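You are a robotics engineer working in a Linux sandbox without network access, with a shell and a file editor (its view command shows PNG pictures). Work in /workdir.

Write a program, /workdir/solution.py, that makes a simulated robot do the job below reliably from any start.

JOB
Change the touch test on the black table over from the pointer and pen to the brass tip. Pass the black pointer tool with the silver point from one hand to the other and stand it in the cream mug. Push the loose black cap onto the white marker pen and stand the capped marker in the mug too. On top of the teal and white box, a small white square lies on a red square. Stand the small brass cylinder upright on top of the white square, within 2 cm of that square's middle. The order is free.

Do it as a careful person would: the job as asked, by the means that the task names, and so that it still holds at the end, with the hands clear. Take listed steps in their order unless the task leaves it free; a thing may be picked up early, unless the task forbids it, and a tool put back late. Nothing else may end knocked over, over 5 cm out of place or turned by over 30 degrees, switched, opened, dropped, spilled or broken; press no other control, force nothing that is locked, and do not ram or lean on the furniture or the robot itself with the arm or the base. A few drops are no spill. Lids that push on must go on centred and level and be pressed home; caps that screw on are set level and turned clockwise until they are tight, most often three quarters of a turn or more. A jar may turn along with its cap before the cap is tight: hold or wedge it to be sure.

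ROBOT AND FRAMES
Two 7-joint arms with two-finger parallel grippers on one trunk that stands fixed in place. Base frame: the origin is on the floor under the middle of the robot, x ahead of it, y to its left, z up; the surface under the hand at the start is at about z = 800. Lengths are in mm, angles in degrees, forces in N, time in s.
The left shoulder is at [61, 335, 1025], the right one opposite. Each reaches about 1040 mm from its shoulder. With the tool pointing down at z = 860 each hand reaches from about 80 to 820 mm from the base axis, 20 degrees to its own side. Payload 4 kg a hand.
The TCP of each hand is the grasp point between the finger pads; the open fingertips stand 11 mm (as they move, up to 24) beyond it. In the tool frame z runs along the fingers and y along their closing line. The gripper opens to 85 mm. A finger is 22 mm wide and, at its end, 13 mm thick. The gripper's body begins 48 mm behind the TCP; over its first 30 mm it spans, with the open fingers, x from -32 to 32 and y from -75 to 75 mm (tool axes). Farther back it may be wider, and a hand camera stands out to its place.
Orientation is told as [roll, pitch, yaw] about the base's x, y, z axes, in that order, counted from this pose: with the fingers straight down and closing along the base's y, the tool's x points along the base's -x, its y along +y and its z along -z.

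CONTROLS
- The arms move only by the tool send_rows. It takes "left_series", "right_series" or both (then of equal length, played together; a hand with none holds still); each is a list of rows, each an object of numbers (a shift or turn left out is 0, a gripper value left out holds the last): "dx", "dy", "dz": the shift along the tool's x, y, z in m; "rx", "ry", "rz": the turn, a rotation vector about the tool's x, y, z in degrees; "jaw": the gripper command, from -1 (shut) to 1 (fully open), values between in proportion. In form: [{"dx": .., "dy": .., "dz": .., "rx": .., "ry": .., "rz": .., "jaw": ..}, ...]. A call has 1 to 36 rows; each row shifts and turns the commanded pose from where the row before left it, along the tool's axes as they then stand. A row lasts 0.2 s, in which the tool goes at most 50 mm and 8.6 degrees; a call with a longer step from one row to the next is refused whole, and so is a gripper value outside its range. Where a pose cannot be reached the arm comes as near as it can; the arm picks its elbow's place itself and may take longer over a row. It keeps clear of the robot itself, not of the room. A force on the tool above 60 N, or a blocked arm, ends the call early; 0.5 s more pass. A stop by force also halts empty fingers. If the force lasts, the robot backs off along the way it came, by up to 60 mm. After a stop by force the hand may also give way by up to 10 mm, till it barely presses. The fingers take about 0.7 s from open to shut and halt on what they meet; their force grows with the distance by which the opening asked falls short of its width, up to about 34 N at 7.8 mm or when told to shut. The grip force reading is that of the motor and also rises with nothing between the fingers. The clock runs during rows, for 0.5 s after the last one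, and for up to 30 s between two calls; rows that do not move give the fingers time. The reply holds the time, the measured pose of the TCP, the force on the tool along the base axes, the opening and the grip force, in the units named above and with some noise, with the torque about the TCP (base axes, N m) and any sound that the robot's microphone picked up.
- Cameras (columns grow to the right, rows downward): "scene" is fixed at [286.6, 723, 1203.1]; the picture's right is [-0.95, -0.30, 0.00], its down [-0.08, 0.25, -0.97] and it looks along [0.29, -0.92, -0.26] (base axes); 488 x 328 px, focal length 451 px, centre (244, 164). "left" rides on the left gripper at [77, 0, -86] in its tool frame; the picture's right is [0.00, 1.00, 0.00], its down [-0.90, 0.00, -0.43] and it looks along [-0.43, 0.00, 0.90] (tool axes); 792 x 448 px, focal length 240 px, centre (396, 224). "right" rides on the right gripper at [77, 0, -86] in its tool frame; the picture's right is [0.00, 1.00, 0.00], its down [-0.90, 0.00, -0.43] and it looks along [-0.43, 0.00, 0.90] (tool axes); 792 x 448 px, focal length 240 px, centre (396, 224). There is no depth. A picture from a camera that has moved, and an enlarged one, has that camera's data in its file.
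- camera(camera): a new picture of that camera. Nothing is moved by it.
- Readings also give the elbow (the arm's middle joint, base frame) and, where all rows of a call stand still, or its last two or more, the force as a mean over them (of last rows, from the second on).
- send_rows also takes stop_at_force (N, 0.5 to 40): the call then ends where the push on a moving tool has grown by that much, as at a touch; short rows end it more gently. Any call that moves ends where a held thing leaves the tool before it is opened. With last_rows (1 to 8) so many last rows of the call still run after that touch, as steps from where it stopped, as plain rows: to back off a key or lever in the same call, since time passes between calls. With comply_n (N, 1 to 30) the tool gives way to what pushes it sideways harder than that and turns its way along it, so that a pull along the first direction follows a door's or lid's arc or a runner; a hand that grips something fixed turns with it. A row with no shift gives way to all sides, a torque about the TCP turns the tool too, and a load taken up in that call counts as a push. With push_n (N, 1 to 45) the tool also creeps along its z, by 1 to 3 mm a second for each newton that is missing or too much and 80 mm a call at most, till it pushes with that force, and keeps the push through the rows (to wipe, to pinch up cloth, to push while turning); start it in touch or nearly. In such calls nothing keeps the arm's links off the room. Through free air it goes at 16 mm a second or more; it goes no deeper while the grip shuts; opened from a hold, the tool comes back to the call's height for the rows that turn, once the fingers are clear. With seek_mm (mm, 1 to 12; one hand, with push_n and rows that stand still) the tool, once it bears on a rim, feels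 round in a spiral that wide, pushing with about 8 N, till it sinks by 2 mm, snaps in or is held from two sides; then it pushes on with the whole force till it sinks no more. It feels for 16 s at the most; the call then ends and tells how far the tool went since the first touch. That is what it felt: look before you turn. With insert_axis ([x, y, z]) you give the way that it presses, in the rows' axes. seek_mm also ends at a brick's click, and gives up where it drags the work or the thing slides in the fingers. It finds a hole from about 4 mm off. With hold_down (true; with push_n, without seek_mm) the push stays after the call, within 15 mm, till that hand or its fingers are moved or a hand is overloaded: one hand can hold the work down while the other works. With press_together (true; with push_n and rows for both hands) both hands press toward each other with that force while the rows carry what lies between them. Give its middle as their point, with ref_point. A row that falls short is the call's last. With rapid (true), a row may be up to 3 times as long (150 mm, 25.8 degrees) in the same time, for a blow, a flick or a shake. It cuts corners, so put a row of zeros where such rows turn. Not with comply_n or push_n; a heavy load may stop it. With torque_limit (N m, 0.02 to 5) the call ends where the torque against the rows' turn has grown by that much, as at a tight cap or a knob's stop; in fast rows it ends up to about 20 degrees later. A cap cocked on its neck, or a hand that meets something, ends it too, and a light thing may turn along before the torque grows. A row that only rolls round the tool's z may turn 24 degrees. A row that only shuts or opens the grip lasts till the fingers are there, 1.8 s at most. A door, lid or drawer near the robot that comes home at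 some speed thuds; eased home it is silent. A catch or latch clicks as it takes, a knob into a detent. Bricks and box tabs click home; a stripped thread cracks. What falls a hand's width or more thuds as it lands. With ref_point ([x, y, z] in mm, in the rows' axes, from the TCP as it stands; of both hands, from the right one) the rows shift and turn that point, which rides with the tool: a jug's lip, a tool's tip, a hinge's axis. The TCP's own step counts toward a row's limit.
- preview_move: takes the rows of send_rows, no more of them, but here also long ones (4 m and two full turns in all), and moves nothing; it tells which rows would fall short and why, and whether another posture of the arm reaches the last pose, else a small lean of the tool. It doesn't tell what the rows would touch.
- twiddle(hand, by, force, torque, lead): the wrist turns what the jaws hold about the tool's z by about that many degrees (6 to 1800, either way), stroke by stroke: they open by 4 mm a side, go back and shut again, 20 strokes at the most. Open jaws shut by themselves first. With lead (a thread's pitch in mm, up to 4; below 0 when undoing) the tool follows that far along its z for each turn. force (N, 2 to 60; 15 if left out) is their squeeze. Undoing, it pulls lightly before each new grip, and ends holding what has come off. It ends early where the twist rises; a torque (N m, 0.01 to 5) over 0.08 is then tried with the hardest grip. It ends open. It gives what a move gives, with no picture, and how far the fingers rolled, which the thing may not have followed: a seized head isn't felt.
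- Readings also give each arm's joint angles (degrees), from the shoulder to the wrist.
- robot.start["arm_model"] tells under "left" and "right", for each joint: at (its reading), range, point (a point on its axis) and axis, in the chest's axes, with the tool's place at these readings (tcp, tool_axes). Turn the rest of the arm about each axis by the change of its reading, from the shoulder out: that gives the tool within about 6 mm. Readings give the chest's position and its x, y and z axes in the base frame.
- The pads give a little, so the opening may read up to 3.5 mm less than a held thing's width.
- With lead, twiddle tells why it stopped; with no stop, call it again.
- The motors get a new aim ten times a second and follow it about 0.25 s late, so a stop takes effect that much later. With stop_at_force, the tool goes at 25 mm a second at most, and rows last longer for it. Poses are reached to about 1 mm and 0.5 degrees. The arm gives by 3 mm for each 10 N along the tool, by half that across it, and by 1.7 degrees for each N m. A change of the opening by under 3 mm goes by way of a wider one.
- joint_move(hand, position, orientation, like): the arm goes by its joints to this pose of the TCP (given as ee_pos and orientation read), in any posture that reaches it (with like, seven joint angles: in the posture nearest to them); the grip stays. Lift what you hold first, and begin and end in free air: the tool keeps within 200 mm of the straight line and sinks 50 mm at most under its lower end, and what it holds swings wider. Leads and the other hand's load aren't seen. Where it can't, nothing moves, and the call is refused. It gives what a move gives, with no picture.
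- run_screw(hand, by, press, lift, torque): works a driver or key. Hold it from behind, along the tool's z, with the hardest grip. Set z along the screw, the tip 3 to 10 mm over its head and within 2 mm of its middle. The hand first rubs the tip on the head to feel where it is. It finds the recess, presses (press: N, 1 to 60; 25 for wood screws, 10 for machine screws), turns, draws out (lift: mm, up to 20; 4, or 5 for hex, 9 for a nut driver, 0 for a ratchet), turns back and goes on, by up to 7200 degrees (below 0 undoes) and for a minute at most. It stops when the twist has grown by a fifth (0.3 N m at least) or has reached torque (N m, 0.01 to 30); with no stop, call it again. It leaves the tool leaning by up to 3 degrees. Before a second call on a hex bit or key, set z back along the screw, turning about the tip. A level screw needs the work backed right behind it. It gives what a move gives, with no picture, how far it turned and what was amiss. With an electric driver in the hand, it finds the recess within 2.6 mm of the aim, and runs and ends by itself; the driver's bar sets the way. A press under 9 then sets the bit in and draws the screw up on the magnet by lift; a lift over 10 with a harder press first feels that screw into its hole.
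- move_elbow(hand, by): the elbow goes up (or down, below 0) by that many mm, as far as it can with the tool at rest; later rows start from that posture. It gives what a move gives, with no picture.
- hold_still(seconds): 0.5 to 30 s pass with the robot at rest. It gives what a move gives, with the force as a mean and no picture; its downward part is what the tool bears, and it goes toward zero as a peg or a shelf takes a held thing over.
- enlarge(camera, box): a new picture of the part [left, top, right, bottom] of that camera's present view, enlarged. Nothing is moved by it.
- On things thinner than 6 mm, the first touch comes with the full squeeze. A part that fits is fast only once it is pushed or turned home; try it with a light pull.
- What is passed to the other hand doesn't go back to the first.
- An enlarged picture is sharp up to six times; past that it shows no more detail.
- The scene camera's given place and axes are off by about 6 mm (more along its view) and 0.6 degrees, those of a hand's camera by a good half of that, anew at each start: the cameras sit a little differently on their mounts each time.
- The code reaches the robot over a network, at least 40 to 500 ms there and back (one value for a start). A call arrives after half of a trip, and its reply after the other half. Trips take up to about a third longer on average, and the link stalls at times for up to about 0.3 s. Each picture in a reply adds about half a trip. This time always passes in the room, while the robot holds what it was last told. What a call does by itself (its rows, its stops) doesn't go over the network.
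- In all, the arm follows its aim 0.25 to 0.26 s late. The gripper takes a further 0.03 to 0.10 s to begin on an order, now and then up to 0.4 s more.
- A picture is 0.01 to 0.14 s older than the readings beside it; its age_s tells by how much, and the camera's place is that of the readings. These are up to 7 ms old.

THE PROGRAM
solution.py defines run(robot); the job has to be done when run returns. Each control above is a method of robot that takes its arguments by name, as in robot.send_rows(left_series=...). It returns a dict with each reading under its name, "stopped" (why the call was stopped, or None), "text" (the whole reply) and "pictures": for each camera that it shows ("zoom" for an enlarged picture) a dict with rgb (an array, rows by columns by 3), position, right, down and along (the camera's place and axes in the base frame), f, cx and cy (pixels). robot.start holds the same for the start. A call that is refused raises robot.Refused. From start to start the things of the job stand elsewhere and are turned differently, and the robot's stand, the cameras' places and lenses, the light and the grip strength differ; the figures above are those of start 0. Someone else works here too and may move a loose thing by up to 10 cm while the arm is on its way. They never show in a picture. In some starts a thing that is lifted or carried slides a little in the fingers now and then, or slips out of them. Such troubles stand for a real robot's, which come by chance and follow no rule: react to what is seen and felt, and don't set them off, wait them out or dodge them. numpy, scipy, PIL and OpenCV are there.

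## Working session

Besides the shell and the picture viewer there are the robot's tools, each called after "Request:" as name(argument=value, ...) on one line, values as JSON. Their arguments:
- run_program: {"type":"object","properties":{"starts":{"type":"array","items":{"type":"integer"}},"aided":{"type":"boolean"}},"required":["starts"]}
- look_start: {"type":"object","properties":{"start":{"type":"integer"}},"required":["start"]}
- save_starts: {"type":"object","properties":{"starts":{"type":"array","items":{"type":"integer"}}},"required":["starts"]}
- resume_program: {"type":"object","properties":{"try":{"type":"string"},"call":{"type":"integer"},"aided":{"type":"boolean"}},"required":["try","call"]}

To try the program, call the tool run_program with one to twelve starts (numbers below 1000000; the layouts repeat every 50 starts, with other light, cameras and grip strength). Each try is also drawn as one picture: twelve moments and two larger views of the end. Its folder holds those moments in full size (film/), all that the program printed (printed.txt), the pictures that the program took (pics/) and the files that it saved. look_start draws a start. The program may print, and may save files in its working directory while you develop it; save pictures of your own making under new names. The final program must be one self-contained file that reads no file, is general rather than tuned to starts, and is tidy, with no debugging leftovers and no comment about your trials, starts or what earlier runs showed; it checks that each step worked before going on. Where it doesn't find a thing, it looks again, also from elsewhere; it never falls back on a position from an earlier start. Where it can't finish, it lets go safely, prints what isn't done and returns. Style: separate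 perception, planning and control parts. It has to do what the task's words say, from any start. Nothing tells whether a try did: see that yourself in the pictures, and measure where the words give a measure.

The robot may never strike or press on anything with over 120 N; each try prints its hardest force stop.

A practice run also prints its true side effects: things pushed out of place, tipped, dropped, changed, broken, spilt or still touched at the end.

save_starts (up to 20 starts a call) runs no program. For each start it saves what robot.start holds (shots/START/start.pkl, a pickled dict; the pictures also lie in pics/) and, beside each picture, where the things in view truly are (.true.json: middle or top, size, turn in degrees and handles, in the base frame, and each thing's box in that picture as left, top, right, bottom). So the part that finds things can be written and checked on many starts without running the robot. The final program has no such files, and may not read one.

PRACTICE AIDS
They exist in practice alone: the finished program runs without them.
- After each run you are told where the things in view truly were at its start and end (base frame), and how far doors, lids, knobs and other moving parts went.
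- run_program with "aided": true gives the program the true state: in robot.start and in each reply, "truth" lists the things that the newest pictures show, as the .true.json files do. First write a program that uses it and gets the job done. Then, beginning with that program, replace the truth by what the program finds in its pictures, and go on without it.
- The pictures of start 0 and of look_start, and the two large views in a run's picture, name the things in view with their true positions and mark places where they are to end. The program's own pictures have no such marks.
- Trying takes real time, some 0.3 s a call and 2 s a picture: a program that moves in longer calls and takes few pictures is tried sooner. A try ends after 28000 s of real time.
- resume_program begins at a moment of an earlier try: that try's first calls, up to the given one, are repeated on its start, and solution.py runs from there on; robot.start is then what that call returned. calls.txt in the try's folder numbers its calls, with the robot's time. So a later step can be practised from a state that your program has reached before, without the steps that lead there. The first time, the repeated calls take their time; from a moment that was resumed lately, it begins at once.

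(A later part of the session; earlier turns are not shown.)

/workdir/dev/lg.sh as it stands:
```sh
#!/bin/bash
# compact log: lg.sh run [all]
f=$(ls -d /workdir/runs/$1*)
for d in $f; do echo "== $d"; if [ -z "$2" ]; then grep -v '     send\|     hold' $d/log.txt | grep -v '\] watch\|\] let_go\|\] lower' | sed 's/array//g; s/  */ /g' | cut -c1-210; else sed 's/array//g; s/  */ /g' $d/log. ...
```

```bash
cd /workdir; dev/lg.sh 023_start23 all | awk '/stow_marker/{c++} c>=1' | grep -v preview | sed 's/ q \[.*\] de [0-9]*//; s/tilt /t/; s/ None//' | cut -c1-150 | head -150
```

```text
[64 129s c49] stow_marker 
[64 129s c50] pick cap
[66 140s c50] send 10 r[ 350. -473. 1019.] t15 az -10 tw -0 w 85.3 0.0 F [-0.3, 0.0, 0.3] 
[66 140s c50] plan 1.2 l[ 495. -175. 842.] t35 az -45 tw -45 44.0 o[5.7 0. 3.7] ax-35.0
[68 144s c50] send 12 l[ 484. -162. 910.] t35 az -45 tw -45 w 43.7 0.0 F [-0.7, 0.1, -0.8] 
[70 144s c53] recognise cap True 0.73 (([ 500.9, -180.2, 821. ]), 0, -1)
[71 149s c53] send 3 l[ 488. -167. 886.] t35 az -45 tw -45 w 43.7 0.1 F [-0.5, 0.3, 0.3] 
[72 150s c53] send 2 l[ 485. -165. 884.] t35 az -45 tw -45 w 43.7 0.0 F [-0.2, -0.6, 0.1] 
[73 151s c53] send 2 l[ 487. -166. 884.] t35 az -45 tw -45 w 43.7 0.1 F [0.2, 0.2, 0.8] 
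[74 154s c53] send 12 5.0 l[ 496. -174. 840.] t35 az -45 tw -45 w 43.7 0.1 F [-0.8, -1.1, 0.6] 
[75 156s c53] send 2 l[ 496. -176. 843.] t35 az -45 tw -45 w 43.7 0.1 F [-0.3, -0.8, -0.5] 
[76 157s c53] send 2 l[ 496. -176. 842.] t35 az -45 tw -45 w 18.2 43.0 F [0.1, -0.6, 0.2] 
[77 159s c53] send 5 l[ 487. -168. 890.] t35 az -45 tw -45 w 0.0 34.8 F [0.1, -0.4, -0.3] 
[79 162s c53] send 2 l[ 487. -168. 890.] t35 az -45 tw -45 w 10.1 0.0 F [-0.1, 0.5, 0.3] 
[79 162s c53] TROUBLE in pick the cap slipped out of the fingers
[79 162s c53] stow_marker 
[81 166s c54] send 12 l[466. 300. 947.] t15 az -30 tw -30 w 10.1 0.0 F [0.2, -1.0, -0.1] 
[81 166s c54] watch right
[83 169s c54] send 8 r[ 468. -214. 942.] t18 az 80 tw 0 w 85.3 0.1 F [0.0, 0.0, -0.4] 
[85 169s c57] recognise cap True 0.36 (([ 480.9, -146.9, 809.1]), -78, 0)
[85 169s c57] watch right
[87 176s c57] send 12 r[ 486. -217. 918.] t42 az 100 tw -60 w 85.3 0.1 F [-0.1, 0.5, -0.4] 
[89 176s c61] recognise cap True 0.42 (([ 480.9, -145.7, 809.1]), -79, 0)
[89 176s c62] pick cap
[91 187s c63] send 18 r[ 466. -300. 949.] t15 az 30 tw 30 w 85.3 0.0 F [-0.2, 0.6, 0.5] 
[91 187s c63] plan 3.5 l[ 482. -122. 829.] t35 az -115 tw 65 72.0 o[ 8.2 0. 18.2] ax-55.0
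[93 192s c63] send 18 l[ 492. -105. 896.] t35 az -115 tw 65 w 72.5 0.0 F [-0.2, -0.3, 0.2] 
[95 192s c66] recognise cap True 0.52 (([ 480.4, -147.8, 809.1]), -79, 0)
[96 197s c66] send 3 l[ 487. -113. 874.] t35 az -115 tw 65 w 72.5 0.0 F [-0.7, 1.0, 0.0] 
[97 198s c66] send 2 l[ 487. -112. 871.] t35 az -114 tw 65 w 72.5 0.1 F [0.2, 1.0, -0.1] 
[98 202s c66] send 12 5.0 l[ 481. -124. 827.] t35 az -114 tw 65 w 72.5 0.0 F [0.4, 0.0, -0.3] 
[99 203s c66] send 2 l[ 482. -125. 829.] t35 az -115 tw 65 w 72.5 0.1 F [0.5, -0.1, -0.1] 
[100 205s c66] send 2 l[ 483. -125. 831.] t35 az -115 tw 65 w 18.9 42.7 F [1.5, 0.6, 4.0] 
[101 206s c66] send 5 l[ 486. -112. 878.] t35 az -115 tw 65 w 18.2 43.2 F [0.0, 0.5, -0.1] 
[101 206s c66] pick marker
[103 212s c67] send 21 l[465. 298. 951.] t15 az -29 tw -30 w 18.0 42.9 F [0.9, 0.2, 0.5] 
[103 212s c67] plan 1.1 r[ 623. -142. 826.] t0 az 58 tw 87 44.0 o[-58. -0. 17.5] ax90.0
[105 216s c67] send 13 r[ 624. -143. 897.] t0 az 177 tw 87 w 44.7 0.0 F [0.1, -0.4, -0.6] 
[108 216s c68] recognise marker True 0.38 (([ 577. , -181.8, 808.5]), 93, 0)
[108 216s c68] plan 0.6 r[ 577. -188. 826.] t0 az 64 tw 93 44.0 o[-58. -0. 17.5] ax90.0
[110 220s c68] send 5 r[ 575. -188. 896.] t0 az 3 tw 93 w 44.7 0.1 F [0.4, 0.2, -0.6] 
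[112 220s c69] recognise marker True 0.52 (([ 576.8, -182.2, 808.5]), 93, 0)
[113 223s c69] send 3 r[ 577. -189. 871.] t0 az 0 tw 93 w 44.7 0.0 F [0.3, -0.6, -0.7] 
[114 226s c69] send 12 5.0 r[ 577. -189. 827.] t0 az 0 tw 93 w 44.7 0.1 F [0.4, 0.0, -1.0] 
[115 228s c69] send 2 r[ 577. -189. 827.] t0 az 3 tw 93 w 17.1 43.3 F [1.1, -0.7, 1.3] 
[117 230s c69] send 5 r[ 578. -190. 876.] t0 az 3 tw 93 w 17.1 42.7 F [-0.7, -0.3, -0.8] 
[117 230s c69] press_cap right
[117 230s c69] aim_cap right
[120 236s c70] send 18 r[420. -1. 910.] t45 az 100 tw 30 w 17.1 42.8 F [-0.2, 0.1, 0.4] 
[122 239s c70] send 11 l[503. 96. 966.] t47 az -101 tw 4 w 18.0 42.9 F [0.4, -0.1, 1.6] 
[123 242s c70] send 9 4.0 l[476. 83. 960.] t47 az -101 tw 4 w 18.0 42.6 F [0.3, 0.3, 0.4] 
[127 242s c70] held cap left 2 0.45 o[ 8.2 0. 18.2] ax-55.0 -> o[ 7.6 -0.5 22.9] ax-56.6 | mid [461. 58.5 937.2] t103.5
[129 242s c71] held marker right 2 0.31 o[-58. -0. 17.5] ax90.0 -> o[-58.5 -0.6 18. ] ax90.0 | mid [422.7 13.6 898.8] t76.4
[130 247s c71] send 8 l[520. 77. 943.] t47 az -99 tw 5 w 18.0 42.5 F [-0.6, 0.0, -0.6] 
[131 249s c71] send 4 l[520. 77. 943.] t47 az -99 tw 5 w 18.0 42.9 F [-0.3, -1.1, 0.5] 
[132 251s c71] send 10 6.0 l[503. 70. 940.] t47 az -98 tw 6 w 18.0 42.8 F [1.7, 0.6, 0.8] stopped in row 7 (left hand): the force on the tool changed 
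[133 252s c71] send 4 l[502. 67. 940.] t47 az -98 tw 5 w 18.0 43.3 F [0.6, -0.2, 0.0] 
[134 254s c71] send 4 l[499. 66. 939.] t47 az -98 tw 5 w 18.0 42.5 F [1.6, -1.2, 1.7] 
[135 256s c71] send 4 l[497. 65. 939.] t47 az -98 tw 6 w 18.0 43.2 F [2.0, -0.9, 2.8] 
[136 257s c71] send 4 l[494. 62. 940.] t47 az -98 tw 5 w 18.0 42.4 F [0.8, 0.3, 2.3] 
[137 259s c71] send 4 l[493. 60. 940.] t47 az -98 tw 5 w 18.0 42.5 F [-0.8, -0.1, 0.2] 
[138 260s c71] send 4 l[490. 59. 939.] t47 az -98 tw 5 w 18.0 42.5 F [0.0, 0.1, 2.0] 
[139 262s c71] send 4 l[488. 57. 938.] t47 az -98 tw 5 w 18.0 42.8 F [0.9, -0.4, 1.0] 
[140 263s c71] send 4 l[485. 55. 939.] t47 az -98 tw 5 w 18.0 43.2 F [0.6, -0.9, 0.1] 
[141 265s c71] send 4 l[482. 54. 939.] t47 az -98 tw 5 w 18.0 42.5 F [0.4, 0.0, 0.6] 
[142 266s c71] send 4 l[480. 53. 938.] t47 az -98 tw 5 w 18.0 42.6 F [1.7, -1.0, 1.7] 
[143 268s c71] send 4 l[477. 51. 938.] t47 az -98 tw 5 w 18.0 43.3 F [0.7, -0.5, 1.4] 
[144 270s c71] send 4 l[474. 49. 938.] t47 az -98 tw 5 w 18.0 43.0 F [1.9, 0.3, 2.8] 
[145 271s c71] send 4 l[472. 49. 939.] t47 az -98 tw 5 w 18.0 43.2 F [2.2, 1.9, 0.1] 
[146 273s c71] send 4 l[473. 49. 940.] t47 az -98 tw 5 w 18.0 42.6 F [0.6, 0.3, 0.2] 
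[147 274s c71] send 4 l[474. 49. 941.] t47 az -98 tw 5 w 18.0 43.0 F [0.2, -0.5, 0.8] 
[148 276s c71] send 4 l[476. 51. 941.] t47 az -98 tw 5 w 18.0 42.3 F [0.0, 0.6, 0.1] 
[149 278s c71] send 4 l[478. 52. 941.] t47 az -98 tw 5 w 18.0 42.7 F [-0.3, -0.8, -0.3] 
[150 279s c71] send 4 l[479. 51. 942.] t47 az -98 tw 5 w 18.0 43.4 F [-0.5, 0.0, 0.3] 
[151 281s c71] send 4 l[482. 52. 942.] t47 az -98 tw 5 w 18.0 42.6 F [0.3, 0.6, -0.3] 
[152 282s c71] send 4 l[483. 53. 942.] t47 az -98 tw 5 w 18.0 42.9 F [0.7, 0.8, 0.0] 
[153 284s c71] send 4 l[484. 54. 944.] t47 az -98 tw 5 w 18.0 42.9 F [0.0, -0.3, 0.6] 
[154 285s c71] send 4 l[487. 54. 945.] t47 az -98 tw 5 w 18.0 42.8 F [0.4, 0.3, 0.0] 
[155 287s c71] send 4 l[488. 55. 945.] t47 az -98 tw 5 w 18.0 42.7 F [-0.3, 1.3, 0.9] 
[156 288s c71] send 4 l[490. 56. 946.] t47 az -98 tw 5 w 18.0 43.1 F [0.1, -0.4, -0.1] 
[157 290s c71] send 4 l[492. 57. 947.] t47 az -98 tw 5 w 18.0 42.7 F [0.7, -0.7, 0.1] 
[158 292s c71] send 4 l[494. 58. 947.] t47 az -98 tw 5 w 18.0 42.7 F [0.4, -0.4, -0.3] 
[159 293s c71] send 4 l[496. 58. 947.] t47 az -98 tw 5 w 18.0 42.5 F [-0.8, 0.4, 0.0] 
[160 295s c71] send 4 l[519. 68. 954.] t47 az -99 tw 5 w 18.0 42.5 F [0.0, 0.8, -0.6] 
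[160 295s c71] TROUBLE in press_cap the cap did not go on
[160 295s c71] stow_marker 
[160 295s c71] press_cap right
[160 295s c71] aim_cap right
[162 298s c72] send 11 l[468. 301. 952.] t15 az -30 tw -31 w 18.0 42.3 F [-0.4, -0.5, -0.6] 
[165 300s c72] send 2 r[416. -1. 909.] t45 az 101 tw 31 w 17.1 42.7 F [0.3, -0.5, 0.0] 
[167 302s c72] send 11 l[476. 259. 954.] t17 az -60 tw -24 w 0.0 34.0 F [-0.4, 0.7, 0.8] stopped in row 4 (left hand): the held thing left the tool; t
[167 302s c72] TROUBLE in aim_cap the left hand did not get through: stopped in row 4 (left hand): the held thing left the tool; the commanded pose is
[169 305s c72] send 2 l[476. 260. 954.] t17 az -60 tw -24 w 10.0 0.1 F [1.2, 1.1, -0.5] 
[169 305s c72] lay_down right right
[169 305s c73] plan 0.8 r[435. -3. 826.] t0 az 1 tw 31 33.0 
[171 309s c74] send 7 r[431. -3. 860.] t0 az -149 tw 31 w 17.1 42.6 F [0.6, -0.2, 0.4] 
[171 309s c74] lower 
[172 310s c74] send 2 r[434. -4. 861.] t0 az -149 tw 31 w 17.1 42.6 F [-0.1, -0.9, -0.1] 
[173 314s c74] send 20 3.0 r[435. -2. 827.] t0 az -149 tw 31 w 17.1 42.7 F [-0.7, 1.2, 2.0] stopped in row 13 (right hand): the force on the tool chan
[173 314s c74] let_go 
[174 315s c74] send 2 r[435. -2. 827.] t0 az -176 tw 31 w 33.0 0.0 F [-0.8, 0.9, -0.2] 
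[175 317s c74] send 5 r[434. -5. 888.] t0 az -176 tw 31 w 33.0 0.2 F [0.2, 0.1, 0.4] 
[176 317s c74] recognise marker True 0.48 (([442.3, -1.7, 808.5]), 29, 0)
[178 320s c74] send 7 l[ 347. 470. 1018.] t15 az 10 tw -0 w 10.0 0.1 F [-0.7, 0.2, 0.1] 
[180 324s c74] send 12 r[ 345. -474. 1015.] t15 az -10 tw -0 w 33.0 0.0 F [-0.3, 0.1, -0.8] 
[181 328s c74] join 0 r[ 345. -474. 1015.] t15 az -11 tw -0 w 33.0 0.1 F [0.4, -0.8, 0.2] 
[181 328s c74] set_brass 
[181 328s c74] pick brass cylinder
[181 328s c75] plan 0.5 l[ 450. -140. 834.] t40 az -60 tw -60 52.0 o[ 9.6 -0. 0.2] ax-40.0
[183 333s c75] send 15 l[ 437. -119. 905.] t40 az -60 tw -60 w 51.3 0.2 F [-0.1, 0.0, -0.3] 
[185 333s c75] recognise brass cylinder True 0.58 (([ 449.2, -151.5, 820. ]), 0, -1)
[186 335s c75] send 3 l[ 438. -131. 878.] t40 az -60 tw -60 w 51.3 0.2 F [-0.7, -0.2, 0.3] 
[187 336s c75] send 2 l[ 438. -132. 875.] t40 az -61 tw -60 w 51.3 0.1 F [0.3, 0.3, 0.8] 
[188 337s c75] send 2 l[ 438. -132. 877.] t40 az -60 tw -60 w 51.3 0.0 F [-0.4, -0.2, 0.1] 
[189 340s c75] send 11 5.0 l[ 444. -145. 835.] t40 az -60 tw -60 w 51.3 0.0 F [-0.3, 0.4, -0.7] 
[190 342s c75] send 2 l[ 447. -146. 834.] t40 az -60 tw -60 w 51.3 0.0 F [0.1, -0.3, 0.2] 
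[191 343s c75] send 2 l[ 445. -145. 833.] t40 az -60 tw -60 w 51.3 0.0 F [0.2, -0.4, 0.8] 
[192 344s c75] send 2 l[ 446. -144. 834.] t40 az -60 tw -60 w 24.8 43.0 F [-0.6, -0.2, -0.8] 
[193 346s c75] send 5 l[ 438. -133. 880.] t40 az -60 tw -60 w 24.8 42.6 F [0.5, -0.6, -2.3] 
[193 346s c75] bring_over left white square
[193 346s c75] plan 2.3 l[684. 193. 931.] t40 az -30 tw -30 41.0 
[195 351s c76] send 18 l[684. 195. 965.] t40 az -30 tw -30 w 24.8 42.7 F [0.3, 0.7, -1.7] 
[195 351s c76] watch right
[197 356s c76] send 17 r[ 592. 27. 1038.] t68 az 60 tw -60 w 85.6 0.0 F [0.4, -0.5, -0.3] 
[201 356s c76] held brass cylinder left 2 0.53 o[9.6 0. 0.2] ax-40.0 -> o[11.7 1.3 -0.6] ax-44.1 | mid [689.5 191.2 953.2] t175.2
[203 356s c77] recognise white square True 0.41 (([689.8, 191.5, 897. ]), 0, 1)
[203 356s c77] plan 1.7 l[683. 195. 928.] t44 az -23 tw -19 41.0 
[205 361s c77] send 6 l[682. 196. 964.] t44 az -23 tw -19 w 24.8 42.9 F [0.1, 0.2, -2.3] 
[205 361s c77] lower 
[206 362s c77] send 2 l[683. 194. 962.] t44 az -23 tw -19 w 24.8 42.8 F [-1.2, 0.5, -2.0] 
[207 366s c77] send 20 3.0 l[683. 195. 931.] t44 az -23 tw -19 w 24.8 42.8 F [-0.5, 0.0, 0.7] stopped in row 12 (left hand): the force on the tool cha
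[207 366s c77] let_go 
[208 367s c77] send 2 l[683. 195. 931.] t44 az -23 tw -19 w 40.9 0.1 F [-1.1, 0.0, -0.7] 
[209 369s c77] send 5 l[661. 204. 986.] t44 az -23 tw -19 w 40.9 0.1 F [0.3, 0.0, 0.8] 
[209 369s c77] check_square 
[211 374s c77] send 20 r[ 465. -300. 957.] t15 az 31 tw 30 w 85.6 0.1 F [0.0, 0.1, -0.2] 
[211 374s c77] watch left
[213 376s c78] send 5 l[ 611. 224. 1015.] t30 az -20 tw -30 w 85.2 0.2 F [-0.1, 0.4, -0.9] 
[215 376s c78] recognise brass cylinder True 0.61 (([689.8, 191.5, 917. ]), 0, -1)
[215 376s c78] recognise white square True 0.58 (([689.8, 190. , 897. ]), 0, 1)
[215 376s c78] stow_marker 
[215 376s c78] watch left
[217 380s c78] send 6 l[454. 304. 948.] t5 az 137 tw -30 w 85.2 0.0 F [0.4, -0.5, 1.2] 
[221 380s c81] recognise cap True 0.43 (([512.6, 440.3, 809.1]), 179, 0)
[221 380s c81] watch left
[223 387s c81] send 8 l[522. 382. 926.] t30 az 120 tw 0 w 85.2 0.0 F [0.1, -1.2, -0.4] 
[227 387s c84] recognise cap True 0.4 (([609. , 485. , 809.1]), -178, 0)
[227 387s c85] pick cap
[227 387s c85] plan 3.2 l[584. 484. 829.] t35 az 2 tw 2 44.0 o[-8.2 -0. 18.2] ax55.0
[229 395s c85] send 9 l[564. 483. 896.] t35 az 3 tw 2 w 44.4 0.0 F [0.1, 1.1, 0.0] 
```

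View /workdir/runs/023_start23/film.png

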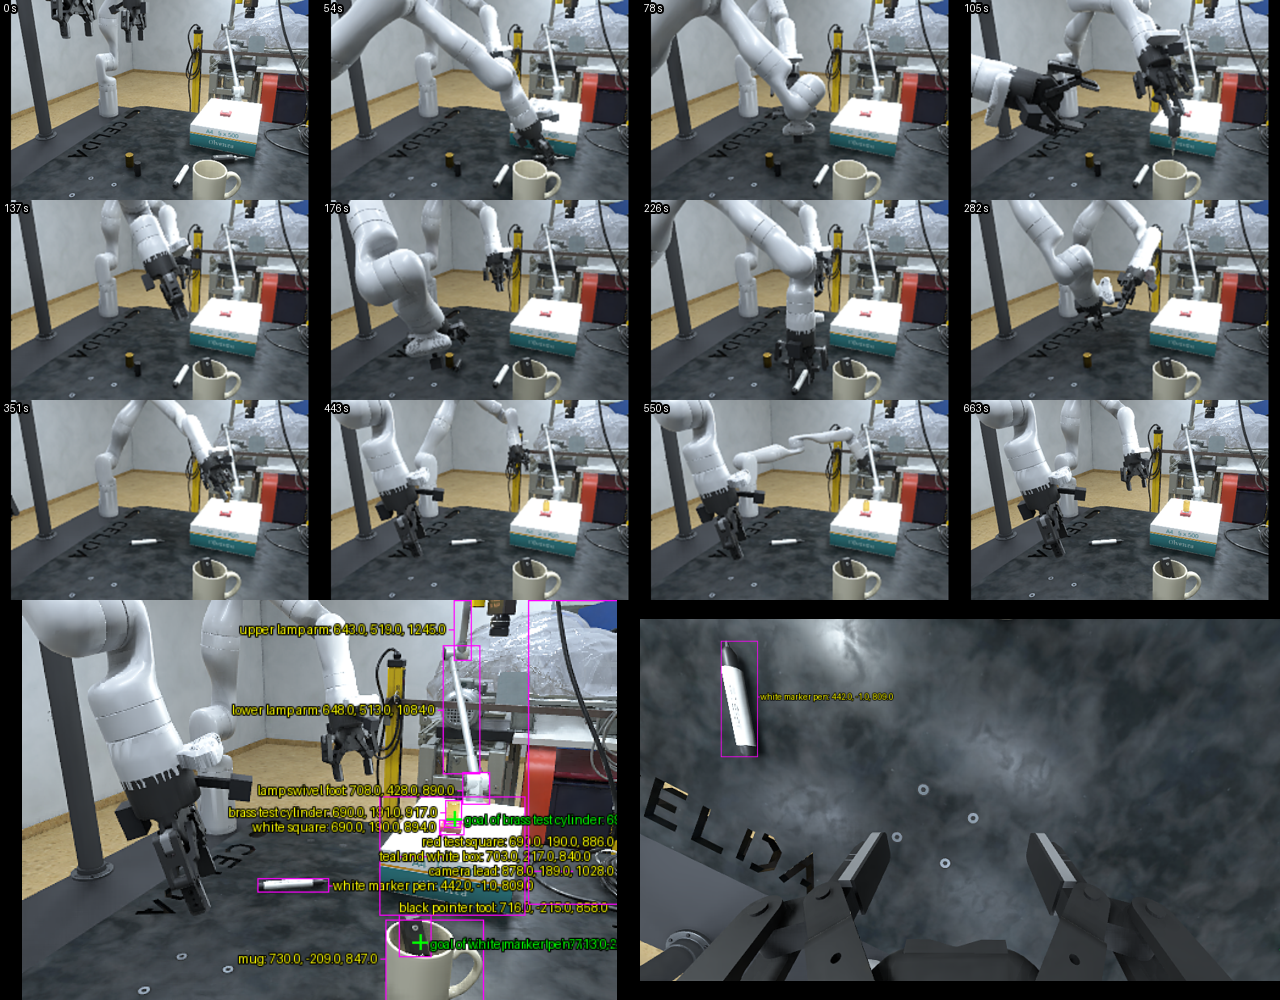

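```bash
cd /workdir; wc -l parts/*.py; cat parts/00_head.py parts/10_geometry.py parts/30_space.py
```

```text
    21 parts/00_head.py
   125 parts/10_geometry.py
   154 parts/20_view.py
   161 parts/22_shapes.py
   257 parts/24_fit.py
   203 parts/30_space.py
   378 parts/32_plans.py
   154 parts/40_control.py
   518 parts/50_skills.py
   228 parts/60_job.py
  2199 total
"""Change the touch test over from pointer and pen to the brass tip.

The brass cylinder is stood on the white square, the pointer is passed from hand to hand
and stood in the mug, and the marker is capped between the two hands and stood in the mug.

The file has five parts: geometry, perception, planning, control and the job itself.
Lengths are in mm and angles in degrees; poses are 4 x 4 matrices in the base frame.
"""
import contextlib
import copy
import functools
import heapq
import itertools
from dataclasses import dataclass

import cv2
import numpy as np
from scipy import fft, signal
from scipy.optimize import least_squares
from scipy.spatial.transform import Rotation

# ======================================================================================
# Geometry
# ======================================================================================

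HANDS = ("left", "right")
OTHER = {"left": "right", "right": "left"}
SIDE = {"left": 1.0, "right": -1.0}
X, Y, Z = np.eye(3)
TABLE_Z = 800.0
FULL_OPENING = 85.0
CAMERA_PLACE = np.array([77.0, 0.0, -86.0])  # in the tool frame
SIGHT = np.array([-0.24, 0.0, 0.97])         # a line of sight that passes well clear of the fingers
READING_AXES = np.diag([-1.0, 1.0, -1.0])    # the tool's axes at orientation [0, 0, 0]
WORKING_AXES = np.diag([1.0, -1.0, -1.0])    # fingers down, camera on the far side


def unit(v):
    v = np.asarray(v, float)
    return v / np.maximum(np.linalg.norm(v, axis=-1, keepdims=True), 1e-9)


def heading(angle):
    """Level unit vector(s) at this angle from the base's x."""
    a = np.radians(angle)
    return np.stack([np.cos(a), np.sin(a), np.zeros_like(a)], -1)


def bearing(v):
    return np.degrees(np.arctan2(v[..., 1], v[..., 0]))


def angle_between(a, b):
    return np.degrees(np.arccos(np.clip(np.sum(unit(a) * unit(b), -1), -1.0, 1.0)))


def wrap(angle):
    return (angle + 180.0) % 360.0 - 180.0


def make_pose(position=(0.0, 0.0, 0.0), axes=np.eye(3)):
    """Pose(s) from position(s) and axes; leading dimensions are broadcast."""
    position, axes = np.asarray(position, float), np.asarray(axes, float)
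    pose = np.zeros(np.broadcast_shapes(position.shape[:-1], axes.shape[:-2]) + (4, 4))
    pose[..., :3, :3], pose[..., :3, 3], pose[..., 3, 3] = axes, position, 1.0
    return pose


def rotation(vector):
    vector = np.asarray(vector, float)
    matrices = Rotation.from_rotvec(vector.reshape(-1, 3), degrees=True).as_matrix()
    return matrices.reshape(vector.shape[:-1] + (3, 3))


def turn(axis, angle):
    """Pose(s) that only turn about an axis through the origin."""
    return make_pose(axes=rotation(np.asarray(angle, float)[..., None] * axis))


def shifted(pose, by):
    return make_pose(pose[..., :3, 3] + by, pose[..., :3, :3])


def inverse(pose):
    return np.linalg.inv(pose)


def apply(pose, points):
    """Points (m x 3) in the frame of pose(s), taken to the outer frame."""
    return np.asarray(points, float) @ np.swapaxes(pose[..., :3, :3], -1, -2) + pose[..., None, :3, 3]


def along(pose, distance):
    """The point that lies this far along a pose's z."""
    return pose[..., :3, 3] + pose[..., :3, 2] * distance


def turned_about(pose, point, vector):
    """Pose(s) turned by rotation vector(s) about a point."""
    return shifted(make_pose(axes=rotation(vector)) @ shifted(pose, -point), point)


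def distance_between(a, b, lever=100.0):
    """How far poses are apart, a turn counting as the way that it moves the end of a lever."""
    turning = np.linalg.norm(a[..., :3, :3] - b[..., :3, :3], axis=(-2, -1)) / np.sqrt(2)
    return np.linalg.norm(a[..., :3, 3] - b[..., :3, 3], axis=-1) + lever * turning


def grid(*values):
    """All combinations of the given values, one flat array for each."""
    return [g.ravel() for g in np.meshgrid(*[np.asarray(v, float) for v in values], indexing="ij")]


def swing(direction):
    """Rotation vector of the shortest turn from straight down to this direction."""
    return unit(np.cross(-Z, direction)) * angle_between(-Z, direction)[..., None]


def tool_pose(position, tilt, azimuth, twist):
    """Tool leaning by tilt so that it points toward azimuth, its camera toward twist."""
    lean = rotation(np.asarray(tilt, float)[..., None] * np.cross(heading(azimuth), Z))
    return make_pose(position, lean @ rotation(np.asarray(twist, float)[..., None] * Z) @ WORKING_AXES)


def fingertip(opening):
    """How far the fingertips stand beyond the TCP; they swing on a parallel linkage."""
    return np.sqrt(57.15 ** 2 - (opening / 2 - 6.2) ** 2) - 33.15


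def hand_boxes(opening):
    """The hand as boxes (lowest corner, highest corner) in its tool frame, fingers first."""
    tip, half = fingertip(opening), opening / 2
    wide = max(64.0, half + 33)
    one_side = [((-11, half, tip - 38), (11, half + 13, tip)),
                ((-15, half, tip - 56), (15, half + 30, tip - 33)),
                ((-20, min(half, 8), -100), (20, wide, tip - 54))]
    boxes = []
    for low, high in one_side:
        boxes += [(low, high), ((low[0], -high[1], low[2]), (high[0], -low[1], high[2]))]
    return np.array(boxes + [((-32, -40, -80), (32, 40, -48)), ((-42, -45, -150), (42, 45, -80))], float)


def box_corners(low, high):
    return np.array(list(itertools.product(*zip(low, high))), float)


# ======================================================================================
# Planning
# ======================================================================================

# --- what an arm can reach -------------------------------------------------------------

SHOULDER = {hand: np.array([61.0, 335.0 * SIDE[hand], 1025.0]) for hand in HANDS}
UPPER_ARM, FOREARM, WRIST_TO_TCP = 420.8, 314.5, 309.5


def elbow_and_wrist(hand, tools):
    """Where elbow and wrist are at these tool poses, with the elbow up."""
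    wrist = along(tools, -WRIST_TO_TCP)
    span = np.linalg.norm(wrist - SHOULDER[hand], axis=-1, keepdims=True)
    out = (wrist - SHOULDER[hand]) / span
    ahead = np.clip((UPPER_ARM ** 2 - FOREARM ** 2 + span ** 2) / (2 * span), 0, UPPER_ARM)
    return SHOULDER[hand] + ahead * out + np.sqrt(UPPER_ARM ** 2 - ahead ** 2) * unit(Z - out * out[..., 2:]), wrist


def twist_of(hand, tools):
    """The twist of tool poses, counted through the range that the wrist can turn."""
    upright = np.swapaxes(rotation(swing(tools[..., :3, 2])), -1, -2) @ tools[..., :3, :3]
    middle = -20.0 * SIDE[hand]
    return wrap(bearing(upright[..., :3, 0]) - middle) + middle


def strain(hand, tools, slack=1.0):
    """A cost that grows toward the arm's limits and is infinite beyond them."""
    elbow, wrist = elbow_and_wrist(hand, tools)
    reach, forearm, pointing = wrist - SHOULDER[hand], unit(wrist - elbow), tools[..., :3, 2]
    span = np.linalg.norm(reach, axis=-1)
    elbow_axis = unit(np.cross(-Z, reach))
    hinge = np.cross(pointing, forearm)
    backward = np.maximum(-np.sum(hinge * elbow_axis, -1), 0.0)
    roll = angle_between(hinge + (backward[..., None] + 0.3) * elbow_axis, tools[..., :3, 1])
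    ahead = np.sum((elbow - SHOULDER[hand]) * unit(reach * (1, 1, 0)), -1)
    shares = np.stack([(span - 600) / 122, (420 - span) / 140, (angle_between(forearm, pointing) - 80) / 33,
                       (roll - 50) / 95, (np.abs(twist_of(hand, tools) + 20 * SIDE[hand]) - 70) / 85,
                       (120 - ahead) / 170, (np.abs(bearing(reach)) - 50) / 50, backward / 0.9,
                       (angle_between(-Z, pointing) - 55) / 50])
    return np.where(shares.max(0) < slack, np.sum(np.maximum(shares, 0) ** 2, 0), np.inf)


# --- obstacles -------------------------------------------------------------------------

class Solid:
    """An obstacle about a pose: a box with these half sizes or, given a bore, a tube along z."""

    def __init__(self, pose, half, bore=None, margin=0.0):
        self.pose, self.half, self.bore, self.margin = pose, np.array(half, float), bore, margin

    def distance(self, points):
        x, y, z = np.moveaxis(np.abs((points - self.pose[:3, 3]) @ self.pose[:3, :3]), -1, 0)
        if self.bore is None:
            gaps = [x - self.half[0], y - self.half[1], z - self.half[2]]
        else:
            radius = np.hypot(x, y)
            gaps = [np.maximum(radius - self.half[0], self.bore - radius), z - self.half[2]]
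        outside = np.sqrt(sum(np.maximum(gap, 0) ** 2 for gap in gaps))
        return outside + np.minimum(functools.reduce(np.maximum, gaps), 0) - self.margin


def block(pose, low, high, margin=0.0):
    low, high = np.array(low, float), np.array(high, float)
    return Solid(pose @ make_pose((low + high) / 2), (high - low) / 2, margin=margin)


def rod(start, end, radius, bore=-np.inf, margin=0.0):
    start, end = np.array(start, float), np.array(end, float)
    pose = make_pose((start + end) / 2, rotation(swing(end - start)))
    return Solid(pose, (radius, radius, np.linalg.norm(end - start) / 2), bore, margin)


def thing_solids(shape, pose, margin=3.0):
    return [rod(along(pose, z0), along(pose, z1), radius, margin=margin) for z0, z1, radius in shape.solids]


def mug_solids(mug, handle):
    outward = make_pose(mug[:3, 3]) @ turn(Z, handle)
    return [rod(mug[:3, 3], along(mug, MUG.length), MUG.radius, MUG_BORE, 3.0),
            block(outward, (38, -7, -80), (78, 7, -12), 4.0)]


def rig_solids(box):
    """The box and the rig that is built round it, measured from the middle of the box's top."""
    rods = [((32, -8, 347), (32, -8, 800), 45),                  # hanging camera
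            ((-15, 65, 440), (-15, 65, 600), 80),                # lamp head
            ((5, 211, -80), (5, 211, 45), 45),                   # lamp foot and arms
            ((5, 211, 35), (-92, 353, 315), 25), ((-92, 353, 315), (-35, 159, 484), 25),
            ((55, -2, 505), (233, -94, 130), 20),                # the camera's lead
            ((233, -94, 130), (251, -57, 29), 12), ((251, -57, 29), (169, 79, -76), 12),
            ((377, 23, -80), (377, 23, 20), 135),                # cable coils
            ((367, -487, -80), (367, -487, 31), 130)]
    blocks = [((-111, -165, -80), (111, 165, 0)),                # the box itself
              ((137, -97, -80), (500, 200, -68)),                # the lead's loop on the table
              ((184, -540, -80), (300, -430, -10)),              # the coil's plug
              ((-350, -1200, -80), (400, -780, 120))]            # control panel and tray
    return ([rod(*apply(box, (start, end)), radius, margin=5.0) for start, end, radius in rods]
            + [block(box, low, high, 4.0) for low, high in blocks])


@dataclass
class Load:
    """A thing in a hand; grip is its pose in the tool frame."""
    shape: Shape
    grip: np.ndarray


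FITTINGS = np.array([((30, -22, -128), (110, 22, -72)),      # the camera
                     ((0, -52, -200), (88, 52, -146)),       # the housing behind it
                     ((-55, -16, -121), (-30, 16, -80))],    # the block on the gripper's back
                    float)


def hand_solids(tool, opening, load=None):
    solids = [block(tool, low, high, 2.0) for low, high in np.vstack([hand_boxes(opening), FITTINGS])]
    solids.append(rod(along(tool, -150), along(tool, -WRIST_TO_TCP - 50), 55))
    return solids + (thing_solids(load.shape, tool @ load.grip) if load else [])


def arm_solids(hand, tool, opening, load=None, elbow=None):
    guess, wrist = elbow_and_wrist(hand, tool)
    elbow = guess if elbow is None else elbow
    return hand_solids(tool, opening, load) + [rod(wrist, elbow, 55), rod(elbow, SHOULDER[hand], 55)]


@functools.lru_cache(None)
def bare_hand_spheres(opening):
    spheres = [(0, 0, z, 52) for z in np.arange(-150, -320, -40)]
    for low, high in np.vstack([hand_boxes(opening), FITTINGS]):
        radius = np.min(high - low) / 2
        counts = np.ceil((high - low - 2 * radius) / (1.4 * radius)).astype(int) + 1
        centres = zip(*grid(*map(np.linspace, low + radius, high - radius, counts)))
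        spare = 0.0 if high[2] > 0 else 3.0
        spheres += [(*c, radius + spare) for c in centres] + [(*c, spare) for c in box_corners(low, high)]
    return np.array(spheres, float)


def hand_spheres(opening, load=None):
    """The hand and what it holds as spheres (x, y, z, radius) in the tool frame."""
    spheres = bare_hand_spheres(round(opening))
    if load is None:
        return spheres
    beads = [(*along(load.grip, z), radius) for z0, z1, radius in load.shape.solids
             for z in np.linspace(z0 + 0.7 * radius, z1 - 0.7 * radius, int((z1 - z0) / radius) + 1)]
    return np.vstack([spheres, beads])


def table_gap(tools, spheres):
    return np.min(tools[..., 2, :3] @ spheres[:, :3].T - spheres[:, 3], -1) + tools[..., 2, 3] - TABLE_Z


def clearance(tools, spheres, solids, hand=None, far=40.0):
    """The least gap between the spheres at each tool pose and the solids; with a hand, its arm counts too."""
    if tools.ndim > 3:
        return np.stack([clearance(part, spheres, solids, hand, far) for part in tools])
    centres, radii = apply(tools, spheres[:, :3]), spheres[:, 3]
    if hand:
        elbow, wrist = elbow_and_wrist(hand, tools)
        forearm = np.stack([wrist + share * (elbow - wrist) for share in (0.25, 0.5, 0.75, 1.0)], -2)
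        centres, radii = np.concatenate([centres, forearm], -2), np.append(radii, [55, 60, 60, 60])
    gaps = np.full(centres.shape[:-1], far)
    for solid in solids:
        near = solid.distance(tools[..., :3, 3]) < (650 if hand else 450)
        if near.any():
            gaps[near] = np.minimum(gaps[near], solid.distance(centres[near]) - radii)
    return gaps.min(-1)


def crowding(gap, comfort=20.0):
    """A cost that grows as a gap closes and is infinite once it has."""
    return np.where(gap > 0, 1.5 * np.maximum(1 - gap / comfort, 0) ** 2, np.inf)


class Scene:
    """What is known of where the things rest and what the hands hold."""

    def __init__(self):
        self.poses = {}        # resting things
        self.loads = {}        # by hand
        self.last_seen = {}    # the last pose of each thing that has gone astray
        self.handle = 0.0

    def holder(self, shape):
        return next((hand for hand, load in self.loads.items() if load.shape is shape), None)

    def forget(self, shape):
        self.last_seen[shape] = self.poses.pop(shape)

    def solids_of(self, shape):
        pose = self.poses[shape]
        if shape is BOX:
            return rig_solids(pose)
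        if shape is MUG:
            return mug_solids(pose, self.handle)
        if shape is WHITE_SQUARE:
            return [block(pose, (-20, -20, -17), (20, 20, 0), 3.0)]
        return thing_solids(shape, pose)

    def solids(self, without=None):
        return [solid for shape in self.poses if shape is not without for solid in self.solids_of(shape)]
```

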